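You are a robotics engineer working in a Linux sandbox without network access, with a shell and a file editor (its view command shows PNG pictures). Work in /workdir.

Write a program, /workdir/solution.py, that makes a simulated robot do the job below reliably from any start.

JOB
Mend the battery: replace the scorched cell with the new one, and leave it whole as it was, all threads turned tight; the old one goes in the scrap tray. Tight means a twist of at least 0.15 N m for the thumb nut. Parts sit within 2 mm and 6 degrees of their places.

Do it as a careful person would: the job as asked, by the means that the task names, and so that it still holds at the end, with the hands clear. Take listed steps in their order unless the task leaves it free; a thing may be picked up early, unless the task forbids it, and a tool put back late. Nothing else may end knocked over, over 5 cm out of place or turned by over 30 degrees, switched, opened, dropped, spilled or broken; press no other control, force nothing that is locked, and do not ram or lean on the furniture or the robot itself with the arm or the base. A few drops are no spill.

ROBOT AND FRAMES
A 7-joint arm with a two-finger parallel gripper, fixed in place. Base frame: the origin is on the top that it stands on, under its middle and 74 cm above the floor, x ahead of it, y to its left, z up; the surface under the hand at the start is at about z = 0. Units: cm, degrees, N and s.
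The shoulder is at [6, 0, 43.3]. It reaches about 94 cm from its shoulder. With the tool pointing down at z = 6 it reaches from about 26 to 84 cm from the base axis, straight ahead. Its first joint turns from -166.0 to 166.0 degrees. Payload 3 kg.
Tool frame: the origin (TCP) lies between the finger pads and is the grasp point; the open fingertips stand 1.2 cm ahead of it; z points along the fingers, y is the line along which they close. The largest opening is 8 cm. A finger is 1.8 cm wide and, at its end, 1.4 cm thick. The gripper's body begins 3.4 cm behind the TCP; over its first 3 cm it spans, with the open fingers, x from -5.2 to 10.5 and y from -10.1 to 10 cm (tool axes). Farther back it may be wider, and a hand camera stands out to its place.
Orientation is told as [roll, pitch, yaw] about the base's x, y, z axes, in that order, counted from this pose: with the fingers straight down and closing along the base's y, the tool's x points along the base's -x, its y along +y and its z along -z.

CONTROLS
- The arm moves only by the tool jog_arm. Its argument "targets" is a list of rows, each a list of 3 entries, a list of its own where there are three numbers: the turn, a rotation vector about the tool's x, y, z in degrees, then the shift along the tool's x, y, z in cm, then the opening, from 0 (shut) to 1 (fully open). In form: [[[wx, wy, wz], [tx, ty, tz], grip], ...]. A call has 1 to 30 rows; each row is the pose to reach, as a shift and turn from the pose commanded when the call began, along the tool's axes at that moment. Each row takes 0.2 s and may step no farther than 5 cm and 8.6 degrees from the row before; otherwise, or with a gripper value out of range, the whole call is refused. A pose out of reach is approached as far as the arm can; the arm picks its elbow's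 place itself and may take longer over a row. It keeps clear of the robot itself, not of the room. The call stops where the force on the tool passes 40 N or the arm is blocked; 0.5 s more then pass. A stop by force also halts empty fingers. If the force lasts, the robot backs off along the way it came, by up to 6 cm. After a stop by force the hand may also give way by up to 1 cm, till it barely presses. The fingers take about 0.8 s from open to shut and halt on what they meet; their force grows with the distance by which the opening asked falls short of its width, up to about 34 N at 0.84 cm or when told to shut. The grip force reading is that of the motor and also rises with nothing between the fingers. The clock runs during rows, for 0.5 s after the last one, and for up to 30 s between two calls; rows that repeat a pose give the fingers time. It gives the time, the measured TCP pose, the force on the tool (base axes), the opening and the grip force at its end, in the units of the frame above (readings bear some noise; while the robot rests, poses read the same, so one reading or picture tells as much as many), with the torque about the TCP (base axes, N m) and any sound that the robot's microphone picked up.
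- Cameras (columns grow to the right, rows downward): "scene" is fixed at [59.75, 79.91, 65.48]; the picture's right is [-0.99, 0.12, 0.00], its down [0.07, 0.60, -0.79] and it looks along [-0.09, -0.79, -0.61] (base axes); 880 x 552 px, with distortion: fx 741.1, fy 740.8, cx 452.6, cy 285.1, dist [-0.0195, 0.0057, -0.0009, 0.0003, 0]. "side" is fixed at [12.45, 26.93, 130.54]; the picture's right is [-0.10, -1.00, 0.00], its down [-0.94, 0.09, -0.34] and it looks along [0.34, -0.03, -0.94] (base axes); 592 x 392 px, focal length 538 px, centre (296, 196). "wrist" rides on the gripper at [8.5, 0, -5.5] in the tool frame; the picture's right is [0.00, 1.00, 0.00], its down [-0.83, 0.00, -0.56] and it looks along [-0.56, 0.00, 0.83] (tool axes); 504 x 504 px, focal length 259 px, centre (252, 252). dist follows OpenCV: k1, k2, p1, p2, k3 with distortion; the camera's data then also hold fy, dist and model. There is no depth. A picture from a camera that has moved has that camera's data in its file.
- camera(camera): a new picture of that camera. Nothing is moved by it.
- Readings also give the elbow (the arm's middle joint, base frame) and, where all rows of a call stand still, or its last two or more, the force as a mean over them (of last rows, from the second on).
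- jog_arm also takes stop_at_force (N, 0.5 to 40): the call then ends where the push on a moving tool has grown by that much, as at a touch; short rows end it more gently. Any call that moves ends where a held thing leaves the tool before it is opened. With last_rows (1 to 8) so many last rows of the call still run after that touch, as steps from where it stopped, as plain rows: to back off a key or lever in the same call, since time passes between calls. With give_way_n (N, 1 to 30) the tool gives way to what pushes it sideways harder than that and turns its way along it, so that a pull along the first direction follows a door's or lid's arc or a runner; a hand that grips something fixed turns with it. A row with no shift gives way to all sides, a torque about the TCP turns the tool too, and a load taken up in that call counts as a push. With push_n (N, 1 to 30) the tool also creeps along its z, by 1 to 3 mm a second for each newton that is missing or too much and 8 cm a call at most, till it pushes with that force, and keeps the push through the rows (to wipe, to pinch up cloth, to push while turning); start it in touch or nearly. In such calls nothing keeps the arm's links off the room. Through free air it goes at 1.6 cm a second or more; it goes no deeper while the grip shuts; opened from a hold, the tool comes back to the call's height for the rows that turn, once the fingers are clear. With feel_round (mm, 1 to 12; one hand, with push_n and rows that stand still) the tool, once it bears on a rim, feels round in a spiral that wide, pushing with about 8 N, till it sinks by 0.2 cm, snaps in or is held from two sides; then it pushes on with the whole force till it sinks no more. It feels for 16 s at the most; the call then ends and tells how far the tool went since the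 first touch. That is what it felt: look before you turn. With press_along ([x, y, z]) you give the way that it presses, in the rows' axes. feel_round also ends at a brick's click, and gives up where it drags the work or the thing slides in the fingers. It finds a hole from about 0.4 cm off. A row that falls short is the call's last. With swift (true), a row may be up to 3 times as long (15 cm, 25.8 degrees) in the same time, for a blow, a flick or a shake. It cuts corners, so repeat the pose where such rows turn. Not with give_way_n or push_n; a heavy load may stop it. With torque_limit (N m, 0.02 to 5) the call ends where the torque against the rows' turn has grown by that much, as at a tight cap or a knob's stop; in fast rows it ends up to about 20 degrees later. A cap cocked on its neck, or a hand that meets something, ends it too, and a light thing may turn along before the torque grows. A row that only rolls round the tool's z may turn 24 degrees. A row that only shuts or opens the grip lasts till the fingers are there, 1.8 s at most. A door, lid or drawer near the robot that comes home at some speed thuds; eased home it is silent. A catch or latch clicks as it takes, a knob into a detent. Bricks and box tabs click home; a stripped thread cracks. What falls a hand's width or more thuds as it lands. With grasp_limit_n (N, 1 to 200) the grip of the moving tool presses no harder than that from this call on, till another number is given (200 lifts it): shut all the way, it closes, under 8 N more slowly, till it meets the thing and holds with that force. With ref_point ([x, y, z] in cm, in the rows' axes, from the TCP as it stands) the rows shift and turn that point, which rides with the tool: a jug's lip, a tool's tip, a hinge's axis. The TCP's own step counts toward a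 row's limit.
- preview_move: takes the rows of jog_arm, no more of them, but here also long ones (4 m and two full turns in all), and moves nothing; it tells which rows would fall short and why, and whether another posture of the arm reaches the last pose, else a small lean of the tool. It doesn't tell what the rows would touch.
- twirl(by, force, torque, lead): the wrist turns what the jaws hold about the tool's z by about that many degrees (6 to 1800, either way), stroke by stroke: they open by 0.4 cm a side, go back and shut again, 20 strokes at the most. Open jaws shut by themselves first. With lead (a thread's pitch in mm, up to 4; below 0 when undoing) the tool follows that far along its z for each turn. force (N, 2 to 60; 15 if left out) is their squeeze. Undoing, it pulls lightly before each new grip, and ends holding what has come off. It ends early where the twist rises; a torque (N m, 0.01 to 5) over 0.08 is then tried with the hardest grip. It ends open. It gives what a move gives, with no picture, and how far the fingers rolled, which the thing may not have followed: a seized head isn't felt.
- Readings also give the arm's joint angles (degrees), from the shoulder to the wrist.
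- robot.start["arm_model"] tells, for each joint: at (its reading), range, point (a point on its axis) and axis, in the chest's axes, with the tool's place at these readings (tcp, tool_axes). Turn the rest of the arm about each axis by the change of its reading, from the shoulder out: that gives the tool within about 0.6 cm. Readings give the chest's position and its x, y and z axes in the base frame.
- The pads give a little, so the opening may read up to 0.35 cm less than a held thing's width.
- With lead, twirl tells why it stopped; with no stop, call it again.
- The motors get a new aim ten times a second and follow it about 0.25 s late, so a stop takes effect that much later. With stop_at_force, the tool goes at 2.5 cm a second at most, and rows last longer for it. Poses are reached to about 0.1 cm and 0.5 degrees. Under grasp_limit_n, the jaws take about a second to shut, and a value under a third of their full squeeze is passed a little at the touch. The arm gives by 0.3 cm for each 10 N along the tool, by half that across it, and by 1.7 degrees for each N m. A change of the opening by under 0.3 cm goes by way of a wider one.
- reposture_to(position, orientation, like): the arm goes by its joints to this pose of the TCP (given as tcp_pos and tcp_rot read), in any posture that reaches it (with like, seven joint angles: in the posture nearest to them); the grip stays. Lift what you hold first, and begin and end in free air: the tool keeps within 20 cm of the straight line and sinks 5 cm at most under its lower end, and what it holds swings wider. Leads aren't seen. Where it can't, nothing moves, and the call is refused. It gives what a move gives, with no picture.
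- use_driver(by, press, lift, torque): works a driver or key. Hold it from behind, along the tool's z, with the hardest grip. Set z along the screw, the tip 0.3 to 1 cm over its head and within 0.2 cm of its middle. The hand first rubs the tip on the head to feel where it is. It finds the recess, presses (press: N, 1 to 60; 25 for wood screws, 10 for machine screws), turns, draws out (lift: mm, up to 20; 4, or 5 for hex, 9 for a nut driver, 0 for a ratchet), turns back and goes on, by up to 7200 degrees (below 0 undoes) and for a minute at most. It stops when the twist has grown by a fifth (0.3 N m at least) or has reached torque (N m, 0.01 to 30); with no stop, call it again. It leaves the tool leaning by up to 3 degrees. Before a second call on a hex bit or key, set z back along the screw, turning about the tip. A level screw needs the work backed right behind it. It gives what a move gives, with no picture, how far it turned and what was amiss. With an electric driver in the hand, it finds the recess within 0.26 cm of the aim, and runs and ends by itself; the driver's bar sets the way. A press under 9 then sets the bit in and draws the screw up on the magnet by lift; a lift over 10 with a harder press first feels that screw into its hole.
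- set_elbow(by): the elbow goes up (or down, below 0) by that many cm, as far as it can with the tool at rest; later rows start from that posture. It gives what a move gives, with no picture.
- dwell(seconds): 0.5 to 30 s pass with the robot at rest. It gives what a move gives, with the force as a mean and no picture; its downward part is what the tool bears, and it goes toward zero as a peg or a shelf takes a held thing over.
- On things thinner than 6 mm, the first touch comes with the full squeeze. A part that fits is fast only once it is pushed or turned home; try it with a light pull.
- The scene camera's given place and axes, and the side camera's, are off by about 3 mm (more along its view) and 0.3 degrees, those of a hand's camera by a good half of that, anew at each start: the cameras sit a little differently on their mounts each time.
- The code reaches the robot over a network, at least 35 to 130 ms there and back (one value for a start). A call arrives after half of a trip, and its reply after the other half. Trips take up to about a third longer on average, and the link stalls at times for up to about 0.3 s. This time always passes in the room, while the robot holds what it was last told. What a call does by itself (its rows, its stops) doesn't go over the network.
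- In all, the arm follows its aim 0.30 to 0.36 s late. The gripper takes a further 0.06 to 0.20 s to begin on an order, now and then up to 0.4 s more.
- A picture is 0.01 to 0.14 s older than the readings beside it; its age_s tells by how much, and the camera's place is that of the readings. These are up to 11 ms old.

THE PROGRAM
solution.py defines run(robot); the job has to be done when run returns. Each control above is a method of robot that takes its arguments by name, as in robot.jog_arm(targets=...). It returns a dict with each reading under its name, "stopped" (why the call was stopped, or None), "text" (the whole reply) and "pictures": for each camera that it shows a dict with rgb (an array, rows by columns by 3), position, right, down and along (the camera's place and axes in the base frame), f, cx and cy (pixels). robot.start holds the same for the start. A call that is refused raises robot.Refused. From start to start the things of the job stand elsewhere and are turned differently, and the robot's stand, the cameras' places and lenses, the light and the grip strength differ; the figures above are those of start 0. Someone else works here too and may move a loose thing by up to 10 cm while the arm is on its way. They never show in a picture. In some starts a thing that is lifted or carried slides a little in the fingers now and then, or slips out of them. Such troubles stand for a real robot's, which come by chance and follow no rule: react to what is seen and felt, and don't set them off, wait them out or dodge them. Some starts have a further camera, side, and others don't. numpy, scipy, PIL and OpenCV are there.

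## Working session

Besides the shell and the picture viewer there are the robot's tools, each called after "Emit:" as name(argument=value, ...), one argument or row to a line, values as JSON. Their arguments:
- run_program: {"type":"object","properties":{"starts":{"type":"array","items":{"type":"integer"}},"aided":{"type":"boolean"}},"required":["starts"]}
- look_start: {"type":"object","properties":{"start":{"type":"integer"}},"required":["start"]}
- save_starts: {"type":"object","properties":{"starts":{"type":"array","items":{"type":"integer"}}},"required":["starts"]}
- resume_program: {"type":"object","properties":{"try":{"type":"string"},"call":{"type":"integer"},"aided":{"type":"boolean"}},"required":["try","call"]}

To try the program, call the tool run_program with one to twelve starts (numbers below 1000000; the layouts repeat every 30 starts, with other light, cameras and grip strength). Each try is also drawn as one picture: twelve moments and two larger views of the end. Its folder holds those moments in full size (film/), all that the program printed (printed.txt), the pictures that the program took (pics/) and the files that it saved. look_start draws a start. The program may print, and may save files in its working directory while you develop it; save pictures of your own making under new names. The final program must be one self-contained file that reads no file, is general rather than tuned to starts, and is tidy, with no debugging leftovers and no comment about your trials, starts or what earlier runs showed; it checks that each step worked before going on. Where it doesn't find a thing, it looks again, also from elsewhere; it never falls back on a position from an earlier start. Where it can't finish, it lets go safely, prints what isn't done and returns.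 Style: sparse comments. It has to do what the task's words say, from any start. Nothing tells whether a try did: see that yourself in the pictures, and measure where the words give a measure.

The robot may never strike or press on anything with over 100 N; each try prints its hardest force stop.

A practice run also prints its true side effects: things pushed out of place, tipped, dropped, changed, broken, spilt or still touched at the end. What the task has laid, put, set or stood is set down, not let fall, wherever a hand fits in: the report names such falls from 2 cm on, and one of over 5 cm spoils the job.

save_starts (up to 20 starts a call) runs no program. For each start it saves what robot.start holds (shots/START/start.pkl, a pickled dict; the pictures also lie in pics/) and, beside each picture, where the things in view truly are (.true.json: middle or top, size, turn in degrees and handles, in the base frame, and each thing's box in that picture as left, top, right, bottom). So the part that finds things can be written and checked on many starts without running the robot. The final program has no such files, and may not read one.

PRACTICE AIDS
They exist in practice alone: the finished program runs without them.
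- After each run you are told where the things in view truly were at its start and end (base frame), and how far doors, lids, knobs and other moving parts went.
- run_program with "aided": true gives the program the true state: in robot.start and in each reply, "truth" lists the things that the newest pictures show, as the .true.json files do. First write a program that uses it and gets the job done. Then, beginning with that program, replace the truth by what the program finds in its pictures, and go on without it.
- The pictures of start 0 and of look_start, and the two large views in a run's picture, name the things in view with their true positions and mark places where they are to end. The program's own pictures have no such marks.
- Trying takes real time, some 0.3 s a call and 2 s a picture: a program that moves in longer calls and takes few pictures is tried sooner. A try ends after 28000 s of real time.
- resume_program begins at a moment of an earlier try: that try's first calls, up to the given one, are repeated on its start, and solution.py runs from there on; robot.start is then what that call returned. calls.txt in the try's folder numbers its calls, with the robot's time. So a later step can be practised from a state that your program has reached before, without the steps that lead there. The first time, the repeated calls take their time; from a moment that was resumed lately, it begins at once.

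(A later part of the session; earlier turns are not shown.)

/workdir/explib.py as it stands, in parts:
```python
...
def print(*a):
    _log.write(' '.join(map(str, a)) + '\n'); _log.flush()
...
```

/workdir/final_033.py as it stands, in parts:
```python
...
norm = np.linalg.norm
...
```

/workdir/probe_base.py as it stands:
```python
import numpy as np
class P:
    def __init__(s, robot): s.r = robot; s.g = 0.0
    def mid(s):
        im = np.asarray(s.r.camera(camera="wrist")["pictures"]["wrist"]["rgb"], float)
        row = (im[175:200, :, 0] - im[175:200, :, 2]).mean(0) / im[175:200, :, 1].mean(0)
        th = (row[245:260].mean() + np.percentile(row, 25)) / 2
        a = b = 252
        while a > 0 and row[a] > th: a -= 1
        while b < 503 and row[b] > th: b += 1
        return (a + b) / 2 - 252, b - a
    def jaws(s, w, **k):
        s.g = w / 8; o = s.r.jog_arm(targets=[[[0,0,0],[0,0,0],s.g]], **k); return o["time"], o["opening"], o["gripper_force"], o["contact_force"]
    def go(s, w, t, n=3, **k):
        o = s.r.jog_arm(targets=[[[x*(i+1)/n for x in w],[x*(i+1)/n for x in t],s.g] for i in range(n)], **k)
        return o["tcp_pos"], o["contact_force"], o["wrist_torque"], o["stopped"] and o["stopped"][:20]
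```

```bash
cd /workdir && cat probe_base.py - > solution.py <<'EOF'
def run(robot):
    p = P(robot)
    print("held", p.mid())
    print("ease", p.jaws(0, grasp_limit_n=6), p.mid())
    print("open", p.jaws(5.0), p.mid())
    print("shut full", p.jaws(0, grasp_limit_n=200), p.mid())
    print("open", p.jaws(5.0), p.mid())
    rng = np.random.default_rng(1); at = np.zeros(6); out = []
    for i in range(110):
        to = rng.uniform(-1, 1, 6) * (1.2, 0.3, 1.2, 0.5, 0.15, 0.15)
        d = to - at; at = to
        p.go(d[:3].tolist(), d[3:].tolist(), 1)
        p.jaws(0)
        w = rng.uniform(-1, 1, 6) * (1, 0, 1, 0, 0.1, 0)
        robot.jog_arm(targets=[[w[:3].tolist(), [0, w[4], -0.4], 0], [[0,0,0],[0,0,0.1],0], [[0,0,0],[0,0,0],0]])
        p.jaws(5.0); m = p.mid()[0]; out.append(m)
        if abs(m - 5) > 22:
            print(i, "STUCK", m)
            print("  shut full", p.jaws(0), p.jaws(5.0), p.mid())
    print(out)
EOF
```

```text
(no output)
```

Emit:
resume_program(
  try="036_start29016",
  call=339,
)

```text
start 29016: the program ran to its end; ended at 1433 s after 601 calls; force stops 0; side effects: none; picture: runs/039_start29016/film.png
truly, at the start (base frame, cm): new cell middle [61.1, 34.4, 4.7], turned -6.0 degrees; pack cover middle [59.8, 25.1, 7.0], turned -135.0 degrees; thumb nut middle [64.1, 29.5, 11.0], turned -135.0 degrees; thumb nut middle [55.4, 20.7, 11.0], turned -135.0 degrees; pack scrap top [52.5, 12.7, 1.8], turned 138.0 degrees; cell holder middle [59.8, 25.1, 6.3], turned -135.0 degrees; scrap tray middle [52.5, 12.7, 2.7], turned 138.0 degrees; grey work board middle [59.8, 25.1, 1.4], turned -135.0 degrees
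truly, at the end (base frame, cm): contact plate middle [59.6, 25.1, 9.0], turned -135.0 degrees; pack cover middle [59.8, 25.1, 7.0], turned -135.0 degrees; thumb nut middle [73.0, 26.0, 2.1], turned 123.0 degrees; thumb nut middle [47.0, 20.8, 2.1], turned -56.0 degrees; cell holder middle [59.6, 25.1, 6.3], turned -135.0 degrees; grey work board middle [59.7, 25.1, 1.4], turned -135.0 degrees; scrap tray middle [52.5, 12.7, 2.7], turned 138.0 degrees; leaflet middle [79.5, 5.3, 13.3], turned -135.0 degrees
held (7.5, 195)
ease (814.3, 3.74, 5.2, [-0.7, -0.3, 0.3]) (7.5, 195)
open (815.5, 5.03, 0.0, [-0.3, 0.7, -0.7]) (-25.5, 197)
shut full (816.8, 3.7, 43.2, [-0.5, 0.0, 0.6]) (7.5, 195)
open (817.9, 5.02, 0.0, [0.3, 1.0, 0.0]) (11.5, 195)
9 STUCK 35.0
  shut full (870.9, 3.76, 43.5, [1.4, 0.3, 0.2]) (872.6, 5.03, 0.1, [-1.3, 1.6, 0.4]) (35.5, 89)
24 STUCK -36.0
  shut full (949.3, 3.73, 43.2, [0.2, 0.7, 0.4]) (951.0, 5.01, 0.1, [-0.1, -0.8, 0.4]) (-35.5, 107)
27 STUCK -37.5
  shut full (968.3, 3.74, 42.9, [0.4, 0.5, -0.6]) (970.0, 5.03, 0.0, [0.2, 0.1, -0.3]) (8.0, 190)
40 STUCK 33.5
  shut full (1039.3, 3.73, 42.8, [-0.2, -0.4, -0.2]) (1040.4, 5.04, 0.0, [-0.9, -0.4, -1.0]) (31.5, 93)
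81 STUCK -23.5
  shut full (1255.8, 3.72, 42.9, [-0.2, -0.1, -0.6]) (1256.9, 5.0, 0.0, [0.3, 0.4, -0.4]) (7.5, 199)
86 STUCK -19.0
  shut full (1284.3, 3.77, 42.4, [-1.7, -1.1, 0.4]) (1285.4, 5.05, 0.0, [-0.9, 1.3, -0.5]) (-21.0, 200)
87 STUCK -22.5
  shut full (1292.5, 3.79, 42.8, [0.8, 0.4, 0.2]) (1293.5, 4.96, 0.0, [0.2, 0.4, 0.3]) (-24.0, 198)
88 STUCK -19.5
  shut full (1300.7, 3.77, 43.1, [0.1, 1.1, 0.3]) (1301.8, 4.96, 0.1, [-0.5, 0.5, -0.8]) (-19.5, 199)
89 STUCK -25.0
  shut full (1308.7, 3.74, 42.7, [-0.5, -0.1, -0.1]) (1309.7, 4.94, 0.0, [-0.9, 0.8, -0.6]) (-23.0, 198)
90 STUCK -23.0
  shut full (1317.1, 3.76, 42.9, [-0.4, -0.3, -0.4]) (1318.8, 4.95, 0.1, [-1.2, 0.9, -0.5]) (-23.0, 198)
91 STUCK -27.0
  shut full (1325.1, 3.77, 42.6, [0.5, 0.2, -0.5]) (1326.1, 4.98, 0.1, [0.7, 0.3, -0.1]) (-25.0, 198)
92 STUCK -23.0
  shut full (1333.7, 3.75, 43.1, [3.1, 2.6, -0.3]) (1335.6, 5.03, 0.0, [-0.5, 0.4, -0.2]) (-24.5, 199)
93 STUCK -20.0
  shut full (1343.2, 3.75, 43.0, [2.4, 2.2, -0.1]) (1344.2, 4.97, 0.0, [2.3, 2.5, -0.5]) (-18.0, 200)
100 STUCK -21.0
  shut full (1384.4, 3.72, 42.6, [0.5, 0.1, 0.0]) (1385.5, 5.01, 0.1, [-0.3, -0.6, -0.5]) (18.0, 192)
[12.5, 12.0, 8.0, 8.5, 11.0, 5.5, 6.0, 4.0, 10.5, 35.0, 9.5, 1.0, 19.0, 9.5, 8.0, 9.5, 11.0, 6.5, 5.5, 11.5, 12.5, 15.5, 9.0, 11.5, -36.0, 6.5, 7.0, -37.5, 5.5, 11.0, -6.0, 7.0, 9.0, 3.0, -1.5, 12.0, 7.5, 6.5, 16.5, 5.5, 33.5, 4.5, 8.0, 7.5, 9.0, -6.0, 8.5, 5.5, -1.0, -0.5, 6.5, 4.5, 9.0, 14.0, 2.0, -6.0, 8.5, 6.5, 3.0, -11.0, 0.0, 11.0, 3.5, -4.5, 10.5, 10.0, 5.5, 6.0, 12.0, 6.0, 10.5, 11.0, 9.0, 4.0, -7.5, 10.5, 7.5, 3.5, 1.0, -5.0, 2.0, -23.5, 14.0, 2.5, 12.5, 12.5, -19.0, -22.5, -19.5, -25.0, -23.0, -27.0, -23.0, -20.0, 8.5, 5.5, 10.0, 10.0, 1.0, 8.0, -21.0, 8.5, -6.0, 3.0, 2.5, -8.0, 13.0, 10.0, 0.0, 11.0]
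```

```bash
cd /workdir && cp final_033.py solution.py; wc -l runs/039*/calls.txt; grep -n -E " (1282|1283|1284|1285|1290|1291)\.[0-9] s" runs/039*/calls.txt; python3 - <<'EOF'
import glob,os,cv2,numpy as np
d=glob.glob('runs/039*')[0]
calls=[l.split() for l in open(d+'/calls.txt')]
cams=[c for c in calls if c[3]=='camera' and float(c[1])>813.3]
pics=sorted(glob.glob(d+'/pics/*_wrist.png'),key=lambda s:int(os.path.basename(s).split('_')[0]))
print(len(cams),len(pics))
def near(t): return min(zip(cams,pics),key=lambda cp:abs(float(cp[0][1])-t))
ims=[]
for t in (869.5,947.5,966.8,1254.5,1283,1309.7,1344.2,1383):
    c,p=near(t); im=cv2.imread(p)[120:460,52:452].copy(); cv2.putText(im,c[0]+' '+c[1],(5,20),0,0.7,(0,255,255),2); ims.append(im)
cv2.imwrite('view/m.png',np.vstack([np.hstack(ims[:4]),np.hstack(ims[4:])]))
EOF
```

```text
940 runs/039_start29016/calls.txt
797:797 1282.6 s jog_arm
798:798 1282.6 s camera
799:799 1284.3 s jog_arm
800:800 1285.4 s jog_arm
801:801 1285.4 s camera
805:805 1290.7 s jog_arm
806:806 1290.8 s camera
129 129
```

View /workdir/view/m.png

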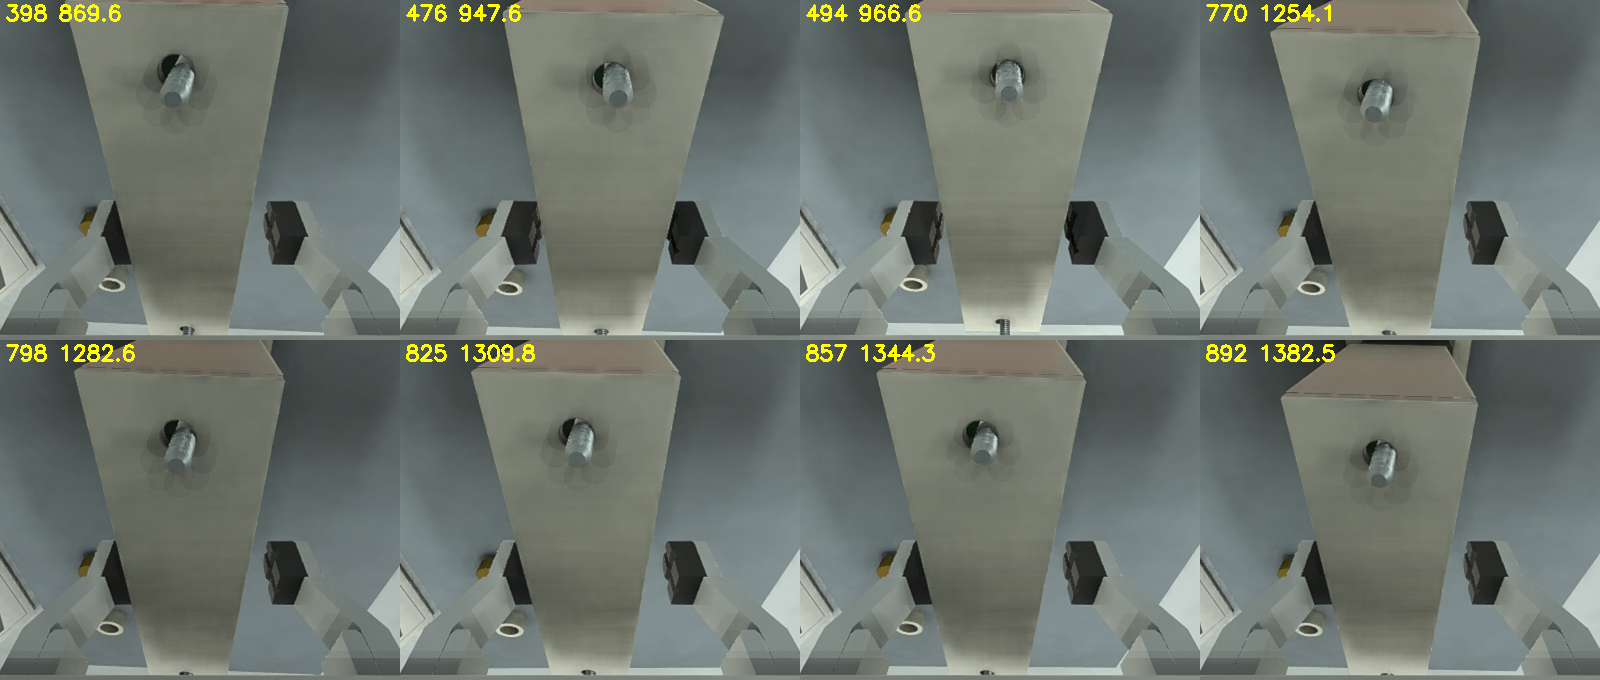

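```bash
cd /workdir && cat probe_base.py - > solution.py <<'EOF'
def run(robot):
    p = P(robot); p.g = 0.625
    print("now", p.mid())
    for _ in range(2): print("light", p.jaws(0, grasp_limit_n=6), p.jaws(5.0), p.mid())
    print("narrow", p.jaws(4.2, grasp_limit_n=200), p.mid())
    print("down", p.go((0,0,0),(0,0,0.8), 6, stop_at_force=15), p.jaws(5.0), p.mid())
    print("up", p.go((0,0,0),(0,0,-0.8), 3, stop_at_force=15), p.mid())
    print("up", p.go((0,0,0),(0,0,-0.8), 3, stop_at_force=15), p.mid())
EOF
```

```text
(no output)
```

Emit:
resume_program(
  try="039_start29016",
  call=798,
)

```text
start 29016: the program ran to its end; ended at 1297 s after 16 calls; force stops 0; side effects: none; picture: runs/040_start29016/film.png
truly, at the start (base frame, cm): new cell middle [61.1, 34.4, 4.7], turned -6.0 degrees; pack cover middle [59.8, 25.1, 7.0], turned -135.0 degrees; thumb nut middle [64.1, 29.5, 11.0], turned -135.0 degrees; thumb nut middle [55.4, 20.7, 11.0], turned -135.0 degrees; pack scrap top [52.5, 12.7, 1.8], turned 138.0 degrees; cell holder middle [59.8, 25.1, 6.3], turned -135.0 degrees; scrap tray middle [52.5, 12.7, 2.7], turned 138.0 degrees; grey work board middle [59.8, 25.1, 1.4], turned -135.0 degrees
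truly, at the end (base frame, cm): contact plate middle [59.7, 25.1, 9.0], turned -135.0 degrees; pack cover middle [59.7, 25.0, 7.0], turned -134.0 degrees; thumb nut middle [73.0, 26.0, 2.1], turned 123.0 degrees; thumb nut middle [47.0, 20.8, 2.1], turned -56.0 degrees; cell holder middle [59.7, 25.1, 6.3], turned -135.0 degrees; grey work board middle [59.7, 25.1, 1.4], turned -135.0 degrees; scrap tray middle [52.5, 12.7, 2.7], turned 138.0 degrees; leaflet middle [79.5, 5.3, 13.3], turned -135.0 degrees
now (-19.5, 199)
light (1285.2, 3.8, 4.2, [-0.4, 0.2, 0.4]) (1286.9, 5.0, 0.0, [0.1, 0.5, 0.2]) (-19.5, 199)
light (1289.2, 3.77, 4.8, [0.7, -0.3, 2.7]) (1290.3, 4.98, 0.0, [-0.3, -0.1, -0.1]) (4.5, 197)
narrow (1291.4, 4.16, 0.3, [-0.8, 0.2, -0.7]) (4.0, 198)
down ([59.64, 25.1, 8.4], [0.6, -0.3, -0.5], [0.03, 0.02, -0.01], None) (1294.4, 4.99, 0.0, [-0.8, -0.1, -0.1]) (5.0, 248)
up ([59.51, 25.11, 9.27], [0.6, -0.3, -0.3], [-0.01, 0.0, 0.01], None) (-0.5, 201)
up ([59.64, 25.2, 10.15], [-0.3, 0.5, -0.6], [-0.01, 0.01, -0.03], None) (2.0, 172)
```

```bash
cd /workdir && cp final_033.py solution.py
```

```text
(no output)
```

```bash
cd /workdir && cat probe_base.py - > solution.py <<'EOF'
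def run(robot):
    p = P(robot); p.g = 0.625
    print("narrow", p.jaws(4.4), p.mid())
    print("down", p.go((0,0,0),(0,0,0.8), 6, stop_at_force=12), p.jaws(5.0), p.mid())
    print("up", p.go((0,0,0),(0,0,-0.8), 3, stop_at_force=15), p.mid())
    print("up", p.go((0,0,0),(0,0,-0.8), 3, stop_at_force=15), p.mid())
EOF
```

```text
(no output)
```

Emit:
resume_program(
  try="039_start29016",
  call=798,
)

```text
start 29016: the program ran to its end; ended at 1290 s after 9 calls; force stops 0; side effects: pack cover is still touched; picture: runs/041_start29016/film.png
truly, at the start (base frame, cm): new cell middle [61.1, 34.4, 4.7], turned -6.0 degrees; pack cover middle [59.8, 25.1, 7.0], turned -135.0 degrees; thumb nut middle [64.1, 29.5, 11.0], turned -135.0 degrees; thumb nut middle [55.4, 20.7, 11.0], turned -135.0 degrees; pack scrap top [52.5, 12.7, 1.8], turned 138.0 degrees; cell holder middle [59.8, 25.1, 6.3], turned -135.0 degrees; scrap tray middle [52.5, 12.7, 2.7], turned 138.0 degrees; grey work board middle [59.8, 25.1, 1.4], turned -135.0 degrees
truly, at the end (base frame, cm): contact plate middle [59.8, 25.0, 9.0], turned -135.0 degrees; pack cover middle [59.9, 24.6, 8.5], turned -135.0 degrees; thumb nut middle [73.0, 26.0, 2.1], turned 123.0 degrees; thumb nut middle [47.0, 20.8, 2.1], turned -56.0 degrees; cell holder middle [59.7, 25.1, 6.3], turned -135.0 degrees; grey work board middle [59.7, 25.1, 1.4], turned -135.0 degrees; scrap tray middle [52.5, 12.7, 2.7], turned 138.0 degrees; leaflet middle [79.5, 5.3, 13.3], turned -135.0 degrees
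narrow (1283.7, 4.41, 0.1, [-1.2, 0.9, 1.2]) (-4.0, 200)
down ([59.69, 25.09, 9.38], [1.3, 2.3, 0.4], [0.03, -0.06, -0.01], 'stopped in row 6: th') (1286.8, 5.0, 0.0, [0.9, 2.2, 0.4]) (-19.5, 199)
up ([59.61, 25.09, 10.02], [1.3, 2.3, -1.4], [0.08, 0.02, 0.0], None) (-19.5, 197)
up ([59.6, 25.08, 10.83], [-0.6, 1.2, -0.9], [0.01, 0.01, 0.04], None) (-19.5, 197)
```

```bash
cd /workdir && cat probe_base.py - > solution.py <<'EOF'
def run(robot):
    p = P(robot); p.g = 0.625
    print("open", p.jaws(5.0), p.mid())
    for a in (3, -6, 10):
        print("roll", a, p.go((0,a,0),(0,0,0), 5, stop_at_force=8))
        print("back", p.go((0,-a,0),(0,0,0), 5, stop_at_force=8), p.mid())
        print("wide", p.jaws(5.3), p.mid(), p.jaws(5.0))
        print("up", p.go((0,0,0),(0,0,-0.7), 3, stop_at_force=15), p.mid())
        p.go((0,0,0),(0,0,0.7), 3, stop_at_force=5)
EOF
```

```text
(no output)
```

Emit:
resume_program(
  try="039_start29016",
  call=798,
)

```text
start 29016: the program ran to its end; ended at 1311 s after 29 calls; force stops 0; side effects: none; picture: runs/042_start29016/film.png
truly, at the start (base frame, cm): new cell middle [61.1, 34.4, 4.7], turned -6.0 degrees; pack cover middle [59.8, 25.1, 7.0], turned -135.0 degrees; thumb nut middle [64.1, 29.5, 11.0], turned -135.0 degrees; thumb nut middle [55.4, 20.7, 11.0], turned -135.0 degrees; pack scrap top [52.5, 12.7, 1.8], turned 138.0 degrees; cell holder middle [59.8, 25.1, 6.3], turned -135.0 degrees; scrap tray middle [52.5, 12.7, 2.7], turned 138.0 degrees; grey work board middle [59.8, 25.1, 1.4], turned -135.0 degrees
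truly, at the end (base frame, cm): contact plate middle [59.7, 25.1, 9.0], turned -135.0 degrees; pack cover middle [59.6, 25.1, 7.0], turned -135.0 degrees; thumb nut middle [73.0, 26.0, 2.1], turned 123.0 degrees; thumb nut middle [47.0, 20.8, 2.1], turned -56.0 degrees; cell holder middle [59.7, 25.1, 6.3], turned -135.0 degrees; grey work board middle [59.7, 25.1, 1.4], turned -135.0 degrees; scrap tray middle [52.5, 12.7, 2.7], turned 138.0 degrees; leaflet middle [79.5, 5.3, 13.3], turned -135.0 degrees
open (1283.5, 5.02, 0.0, [-1.1, 0.9, 0.7]) (-19.5, 199)
roll 3 ([59.59, 25.09, 9.36], [0.0, 0.3, 0.1], [-0.02, 0.01, -0.01], None)
back ([59.56, 25.02, 9.27], [0.3, 0.1, 0.1], [-0.04, 0.0, 0.04], None) (12.0, 202)
wide (1288.4, 5.32, 0.0, [1.0, 0.2, -0.2]) (13.0, 202) (1290.0, 5.06, 0.1, [-0.1, 1.0, -0.2])
up ([59.69, 25.08, 10.02], [-0.5, -0.8, 0.2], [-0.03, 0.0, -0.01], None) (13.5, 177)
roll -6 ([59.55, 25.21, 9.25], [-0.4, -0.3, 0.6], [0.0, 0.0, 0.02], None)
back ([59.64, 25.16, 9.26], [-0.4, 0.1, 0.3], [-0.02, 0.01, 0.0], None) (12.5, 203)
wide (1297.5, 5.32, 0.0, [-0.3, 0.5, -0.6]) (12.5, 203) (1299.0, 5.01, 0.0, [-0.8, -0.5, -0.8])
up ([59.62, 25.15, 10.01], [0.0, -0.1, 0.5], [0.0, 0.01, -0.03], None) (10.5, 177)
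roll 10 ([59.61, 25.0, 9.27], [-0.2, 0.3, -0.6], [0.0, 0.0, 0.01], None)
back ([59.61, 25.16, 9.31], [-0.4, 0.9, -0.7], [0.01, -0.01, -0.03], None) (10.5, 201)
wide (1306.5, 5.33, 0.1, [-0.2, -1.0, 0.6]) (10.0, 200) (1308.1, 5.05, 0.1, [0.1, -0.2, 0.1])
up ([59.61, 25.14, 9.99], [-0.6, 0.4, 0.3], [0.01, 0.0, 0.02], None) (9.0, 176)
```

Emit:
resume_program(
  try="036_start29016",
  call=339,
)

```text
start 29016: the program ran to its end; ended at 842 s after 29 calls; force stops 0; side effects: none; picture: runs/043_start29016/film.png
truly, at the start (base frame, cm): new cell middle [61.1, 34.4, 4.7], turned -6.0 degrees; pack cover middle [59.8, 25.1, 7.0], turned -135.0 degrees; thumb nut middle [64.1, 29.5, 11.0], turned -135.0 degrees; thumb nut middle [55.4, 20.7, 11.0], turned -135.0 degrees; pack scrap top [52.5, 12.7, 1.8], turned 138.0 degrees; cell holder middle [59.8, 25.1, 6.3], turned -135.0 degrees; scrap tray middle [52.5, 12.7, 2.7], turned 138.0 degrees; grey work board middle [59.8, 25.1, 1.4], turned -135.0 degrees
truly, at the end (base frame, cm): contact plate middle [59.7, 25.1, 9.0], turned -135.0 degrees; pack cover middle [59.8, 25.1, 7.0], turned -135.0 degrees; thumb nut middle [73.0, 26.0, 2.1], turned 123.0 degrees; thumb nut middle [47.0, 20.8, 2.1], turned -56.0 degrees; cell holder middle [59.7, 25.1, 6.3], turned -135.0 degrees; grey work board middle [59.7, 25.1, 1.4], turned -135.0 degrees; scrap tray middle [52.5, 12.7, 2.7], turned 138.0 degrees; leaflet middle [79.5, 5.3, 13.3], turned -135.0 degrees
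open (814.5, 5.0, 0.1, [-1.2, 1.0, -0.2]) (-25.0, 198)
roll 3 ([59.66, 25.12, 9.35], [0.2, 0.0, -1.1], [0.0, 0.0, -0.02], None)
back ([59.61, 25.07, 9.35], [-0.8, 0.3, 0.3], [0.04, 0.0, 0.01], None) (5.0, 196)
wide (819.4, 5.34, 0.1, [-0.1, 1.0, -0.2]) (4.5, 197) (821.0, 4.99, 0.1, [0.5, 0.4, 0.6])
up ([59.77, 25.04, 10.13], [-1.6, -1.0, 0.0], [0.01, 0.03, -0.01], None) (11.0, 170)
roll -6 ([59.62, 25.05, 9.47], [-0.3, -0.3, -0.4], [0.0, 0.01, -0.02], None)
back ([59.58, 25.03, 9.44], [0.0, -0.2, -0.8], [0.0, 0.03, -0.01], None) (6.5, 195)
wide (828.5, 5.31, 0.1, [0.0, -0.4, 0.9]) (6.5, 195) (830.0, 5.01, 0.1, [-0.1, -0.6, 0.0])
up ([59.71, 25.12, 10.14], [0.5, 0.0, -0.2], [0.0, 0.02, 0.01], None) (7.5, 171)
roll 10 ([59.61, 25.06, 9.39], [0.1, 0.1, -0.5], [0.0, 0.01, -0.01], None)
back ([59.69, 25.01, 9.46], [-0.7, 0.1, -0.5], [-0.03, -0.02, 0.0], None) (9.5, 195)
wide (837.5, 5.33, 0.1, [0.1, 0.3, -0.5]) (9.5, 195) (839.1, 4.99, 0.1, [-0.5, -0.5, -0.6])
up ([59.68, 25.02, 10.14], [0.5, 0.9, 0.8], [0.0, 0.04, -0.03], None) (8.5, 171)
```

```bash
cd /workdir && cp final_033.py solution.py; for s in 40003 41007 42021; do echo == $s; awk '/SHALLOW/{f=1} f' runs/036_start$s/log.txt | grep -E '!!|SLID|check_seat (seated|NOT)| twirl|# take' | sed -e 's/ cpu.*//' -e 's/  */ /g' -e 's/ j \[.*\] fing/ fing/' | cut -c1-175; done; python3 - <<'EOF'
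import json,glob,numpy as np
F=[]
for f in sorted(glob.glob('runs/0[23]*/replies.txt')):
    for i,l in enumerate(open(f)):
        try: n,k,d=json.loads(l)
        except: continue
        if n=='jog_arm' and len(k)==1 and len(k['targets'])>=4:
            F.append((np.linalg.norm(d['contact_force']),np.linalg.norm(d['wrist_torque']),f[5:-12],i))
print(len(F)); print([(round(a,1),c,i) for a,b,c,i in sorted(F)[-10:]]); print([(round(b,2),c,i) for a,b,c,i in sorted(F,key=lambda r:r[1])[-8:]])
EOF
grep -h "refine holder" runs/027*/log.txt runs/030*/log.txt | sed 's/.* q //' | sort -n | head -5
```

```text
== 40003
 !! SHALLOW 0.0 -5
 # take nut [62.65 22.34 2.11] yaw 59.9 up [ 0. -0. 1.] in hand [-0. -0. 0.85] [ 0. 5.1 -0. ]
 # check_seat seated nut [44.74 17.19 11.51] yaw 45.1 up [-0. -0. 1.]
471 screw_on/tighten/spin twirl t 1088.4 [44.76, 17.13, 11.89] [0.2, 0.4, -124.5] op 3.48 Fz 0.2 fingers rolled: 1070.0|strokes: 7
472 screw_on/tighten/spin twirl t 1152.5 [44.87, 17.06, 11.61] [0.2, -0.3, -124.5] op 3.48 Fz 0.3 fingers rolled: 900.0|strokes: 6
473 screw_on/tighten/spin twirl t 1188.4 [44.79, 17.12, 11.53] [0.0, -0.8, 5.9] op 3.48 Fz -0.9 fingers rolled: 202.0|strokes: 4|stopped: the twist at the wrist rose to the to
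 # check_seat seated nut [44.74 17.19 11.02] yaw 45.1 up [-0. -0. 1.]
 !! SHALLOW 0.55 5
 # take nut [63.39 27.45 2.11] yaw -164.5 up [ 0. -0. 1.] in hand [0.04 0. 1.33] [-0. -5.1 0. ]
 # check_seat seated nut [53.56 25.93 11.51] yaw 44.9 up [ 0. -0. 1.]
525 screw_on/tighten/spin twirl t 1328.5 [53.54, 25.84, 12.02] [-0.1, 0.0, -114.6] op 3.41 Fz 0.0 fingers rolled: 1060.0|strokes: 7
526 screw_on/tighten/spin twirl t 1392.7 [53.53, 25.89, 11.88] [-0.6, 0.0, -113.9] op 3.41 Fz 0.3 fingers rolled: 900.0|strokes: 6
527 screw_on/tighten/spin twirl t 1428.7 [53.53, 25.91, 11.77] [0.3, 0.5, 65.6] op 3.41 Fz -0.4 fingers rolled: 227.0|strokes: 4|stopped: the twist at the wrist rose to the to
 # check_seat seated nut [53.56 25.93 11.02] yaw 44.9 up [ 0. -0. 1.]
547 tighten/spin twirl t 1469.0 [44.7, 17.21, 11.75] [0.0, 0.1, 33.6] op 3.42 Fz -0.4 fingers rolled: 8.0|strokes: 2|stopped: the twist at the wrist rose to the torque asked f
 # check_seat seated nut [44.75 17.15 11.04] yaw 44.9 up [ 0. -0. 1.]
 # check_seat seated cover [49.16 21.54 7.05] yaw 44.9 up [ 0. -0. 1.]
== 41007
 !! SHALLOW 0.0 -5
 # take nut [48.38 12.3 2.11] yaw -174.2 up [-0. 0. 1.] in hand [0.04 0. 0.76] [-0. 5. 0.]
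 # check_seat seated nut [48.19 20.7 11.48] yaw 44.9 up [-0. 0. 1.]
382 screw_on/tighten/spin twirl t 973.2 [48.21, 20.73, 12.02] [0.5, 0.8, -115.2] op 3.44 Fz -0.2 fingers rolled: 1060.0|strokes: 7
383 screw_on/tighten/spin twirl t 1037.8 [48.21, 20.66, 11.78] [0.8, 0.7, -115.4] op 3.45 Fz -0.2 fingers rolled: 900.0|strokes: 6
384 screw_on/tighten/spin twirl t 1073.4 [48.26, 20.71, 11.74] [0.1, -1.0, 14.3] op 3.45 Fz 0.1 fingers rolled: 201.0|strokes: 4|stopped: the twist at the wrist rose to the to
 # check_seat seated nut [48.19 20.7 11.03] yaw 44.9 up [-0. 0. 1.]
 !! SHALLOW 0.55 5
 # take nut [54.72 39.97 2.11] yaw -74.6 up [ 0. -0. 1.] in hand [-0. 0. 1.33] [-0. -5.2 0. ]
 # check_seat seated nut [57.04 29.43 11.5 ] yaw 44.9 up [ 0. -0. 1.]
439 screw_on/tighten/spin twirl t 1219.2 [57.07, 29.46, 11.98] [-0.2, -0.1, -104.8] op 3.44 Fz 0.5 fingers rolled: 1050.0|strokes: 7
440 screw_on/tighten/spin twirl t 1283.3 [56.96, 29.46, 11.86] [-0.2, 0.3, -104.4] op 3.44 Fz 0.2 fingers rolled: 900.0|strokes: 6
441 screw_on/tighten/spin twirl t 1319.9 [57.02, 29.49, 11.87] [0.4, -0.2, 67.2] op 3.44 Fz 0.4 fingers rolled: 227.0|strokes: 4|stopped: the twist at the wrist rose to the to
 # check_seat seated nut [57.04 29.43 10.97] yaw 44.9 up [ 0. -0. 1.]
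462 tighten/spin twirl t 1362.7 [48.19, 20.7, 11.76] [0.0, -0.1, 43.2] op 3.45 Fz -1.1 fingers rolled: 0.0|strokes: 2|stopped: the twist at the wrist rose to the torque asked 
 # check_seat seated nut [48.22 20.66 11.02] yaw 44.9 up [ 0. -0. 1.]
 # check_seat seated cover [52.63 25.04 7.05] yaw 44.9 up [ 0. -0. 1.]
== 42021
 !! SHALLOW 0.7 -6
 !! Setback it is not where it was
 !! SHALLOW 0.3 9
 # take nut [62.42 2.16 2.11] yaw -8.7 up [ 0. -0. 1.] in hand [-0.07 0. 1.2 ] [-0. -9.1 0. ]
 # check_seat seated nut [55.34 13.66 11.49] yaw 44.9 up [-0. 0. 1.]
433 screw_on/tighten/spin twirl t 1052.7 [55.34, 13.61, 12.0] [-0.9, -0.1, -125.0] op 3.46 Fz -0.5 fingers rolled: 1070.0|strokes: 7
434 screw_on/tighten/spin twirl t 1117.7 [55.28, 13.6, 11.76] [-0.4, -0.1, -124.6] op 3.46 Fz -0.9 fingers rolled: 900.0|strokes: 6
435 screw_on/tighten/spin twirl t 1155.3 [55.29, 13.6, 11.7] [0.5, 0.5, 33.3] op 3.37 Fz 0.0 fingers rolled: 252.0|strokes: 4|stopped: the twist at the wrist rose to the torqu
 # check_seat seated nut [55.34 13.66 11.04] yaw 44.9 up [-0. 0. 1.]
 !! SHALLOW 0.0 -5
 # take nut [64.13 30.68 2.11] yaw -64.7 up [-0. 0. 1.] in hand [ 0.06 -0. 0.86] [ 0. 5.2 -0. ]
 # check_seat seated nut [64.17 22.42 11.49] yaw 44.9 up [ 0. -0. 1.]
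494 screw_on/tighten/spin twirl t 1305.3 [64.08, 22.45, 11.89] [-0.1, 0.1, -115.3] op 3.45 Fz -0.1 fingers rolled: 1060.0|strokes: 7
495 screw_on/tighten/spin twirl t 1369.7 [64.06, 22.37, 11.78] [0.2, 0.7, -105.1] op 3.46 Fz -0.1 fingers rolled: 890.0|strokes: 6
496 screw_on/tighten/spin twirl t 1434.6 [64.11, 22.34, 11.73] [-0.3, 0.1, 132.6] op 3.46 Fz -0.6 fingers rolled: 457.0|strokes: 7|stopped: the twist at the wrist rose to the 
 # check_seat seated nut [64.17 22.42 11.04] yaw 44.9 up [ 0. -0. 1.]
516 tighten/spin twirl t 1473.4 [55.38, 13.72, 11.78] [-0.1, -0.1, 32.5] op 3.43 Fz -0.4 fingers rolled: 9.0|strokes: 2|stopped: the twist at the wrist rose to the torque aske
 # check_seat seated nut [55.35 13.64 11.01] yaw 44.9 up [ 0. -0. 1.]
 # check_seat seated cover [59.76 18.03 7.05] yaw 44.9 up [ 0. -0. 1.]
7193
[(np.float64(2.1), '030_start627', 320), (np.float64(2.2), '020_start1', 386), (np.float64(2.2), '036_start40003', 338), (np.float64(2.2), '036_start42021', 329), (np.float64(2.2), '020_start0', 534), (np.float64(2.2), '027_start59', 120), (np.float64(2.8), '030_start658', 269), (np.float64(10.8), '036_start29016', 344), (np.float64(29.4), '036_start29016', 351), (np.float64(37.5), '036_start29016', 349)]
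[(np.float64(0.09), '027_start37', 341), (np.float64(0.09), '020_start0', 768), (np.float64(0.09), '036_start29016', 800), (np.float64(0.11), '020_start12', 462), (np.float64(0.16), '030_start658', 269), (np.float64(0.56), '036_start29016', 349), (np.float64(0.85), '036_start29016', 351), (np.float64(11.08), '036_start29016', 344)]
0.55
0.56
0.56
0.56
0.58
```

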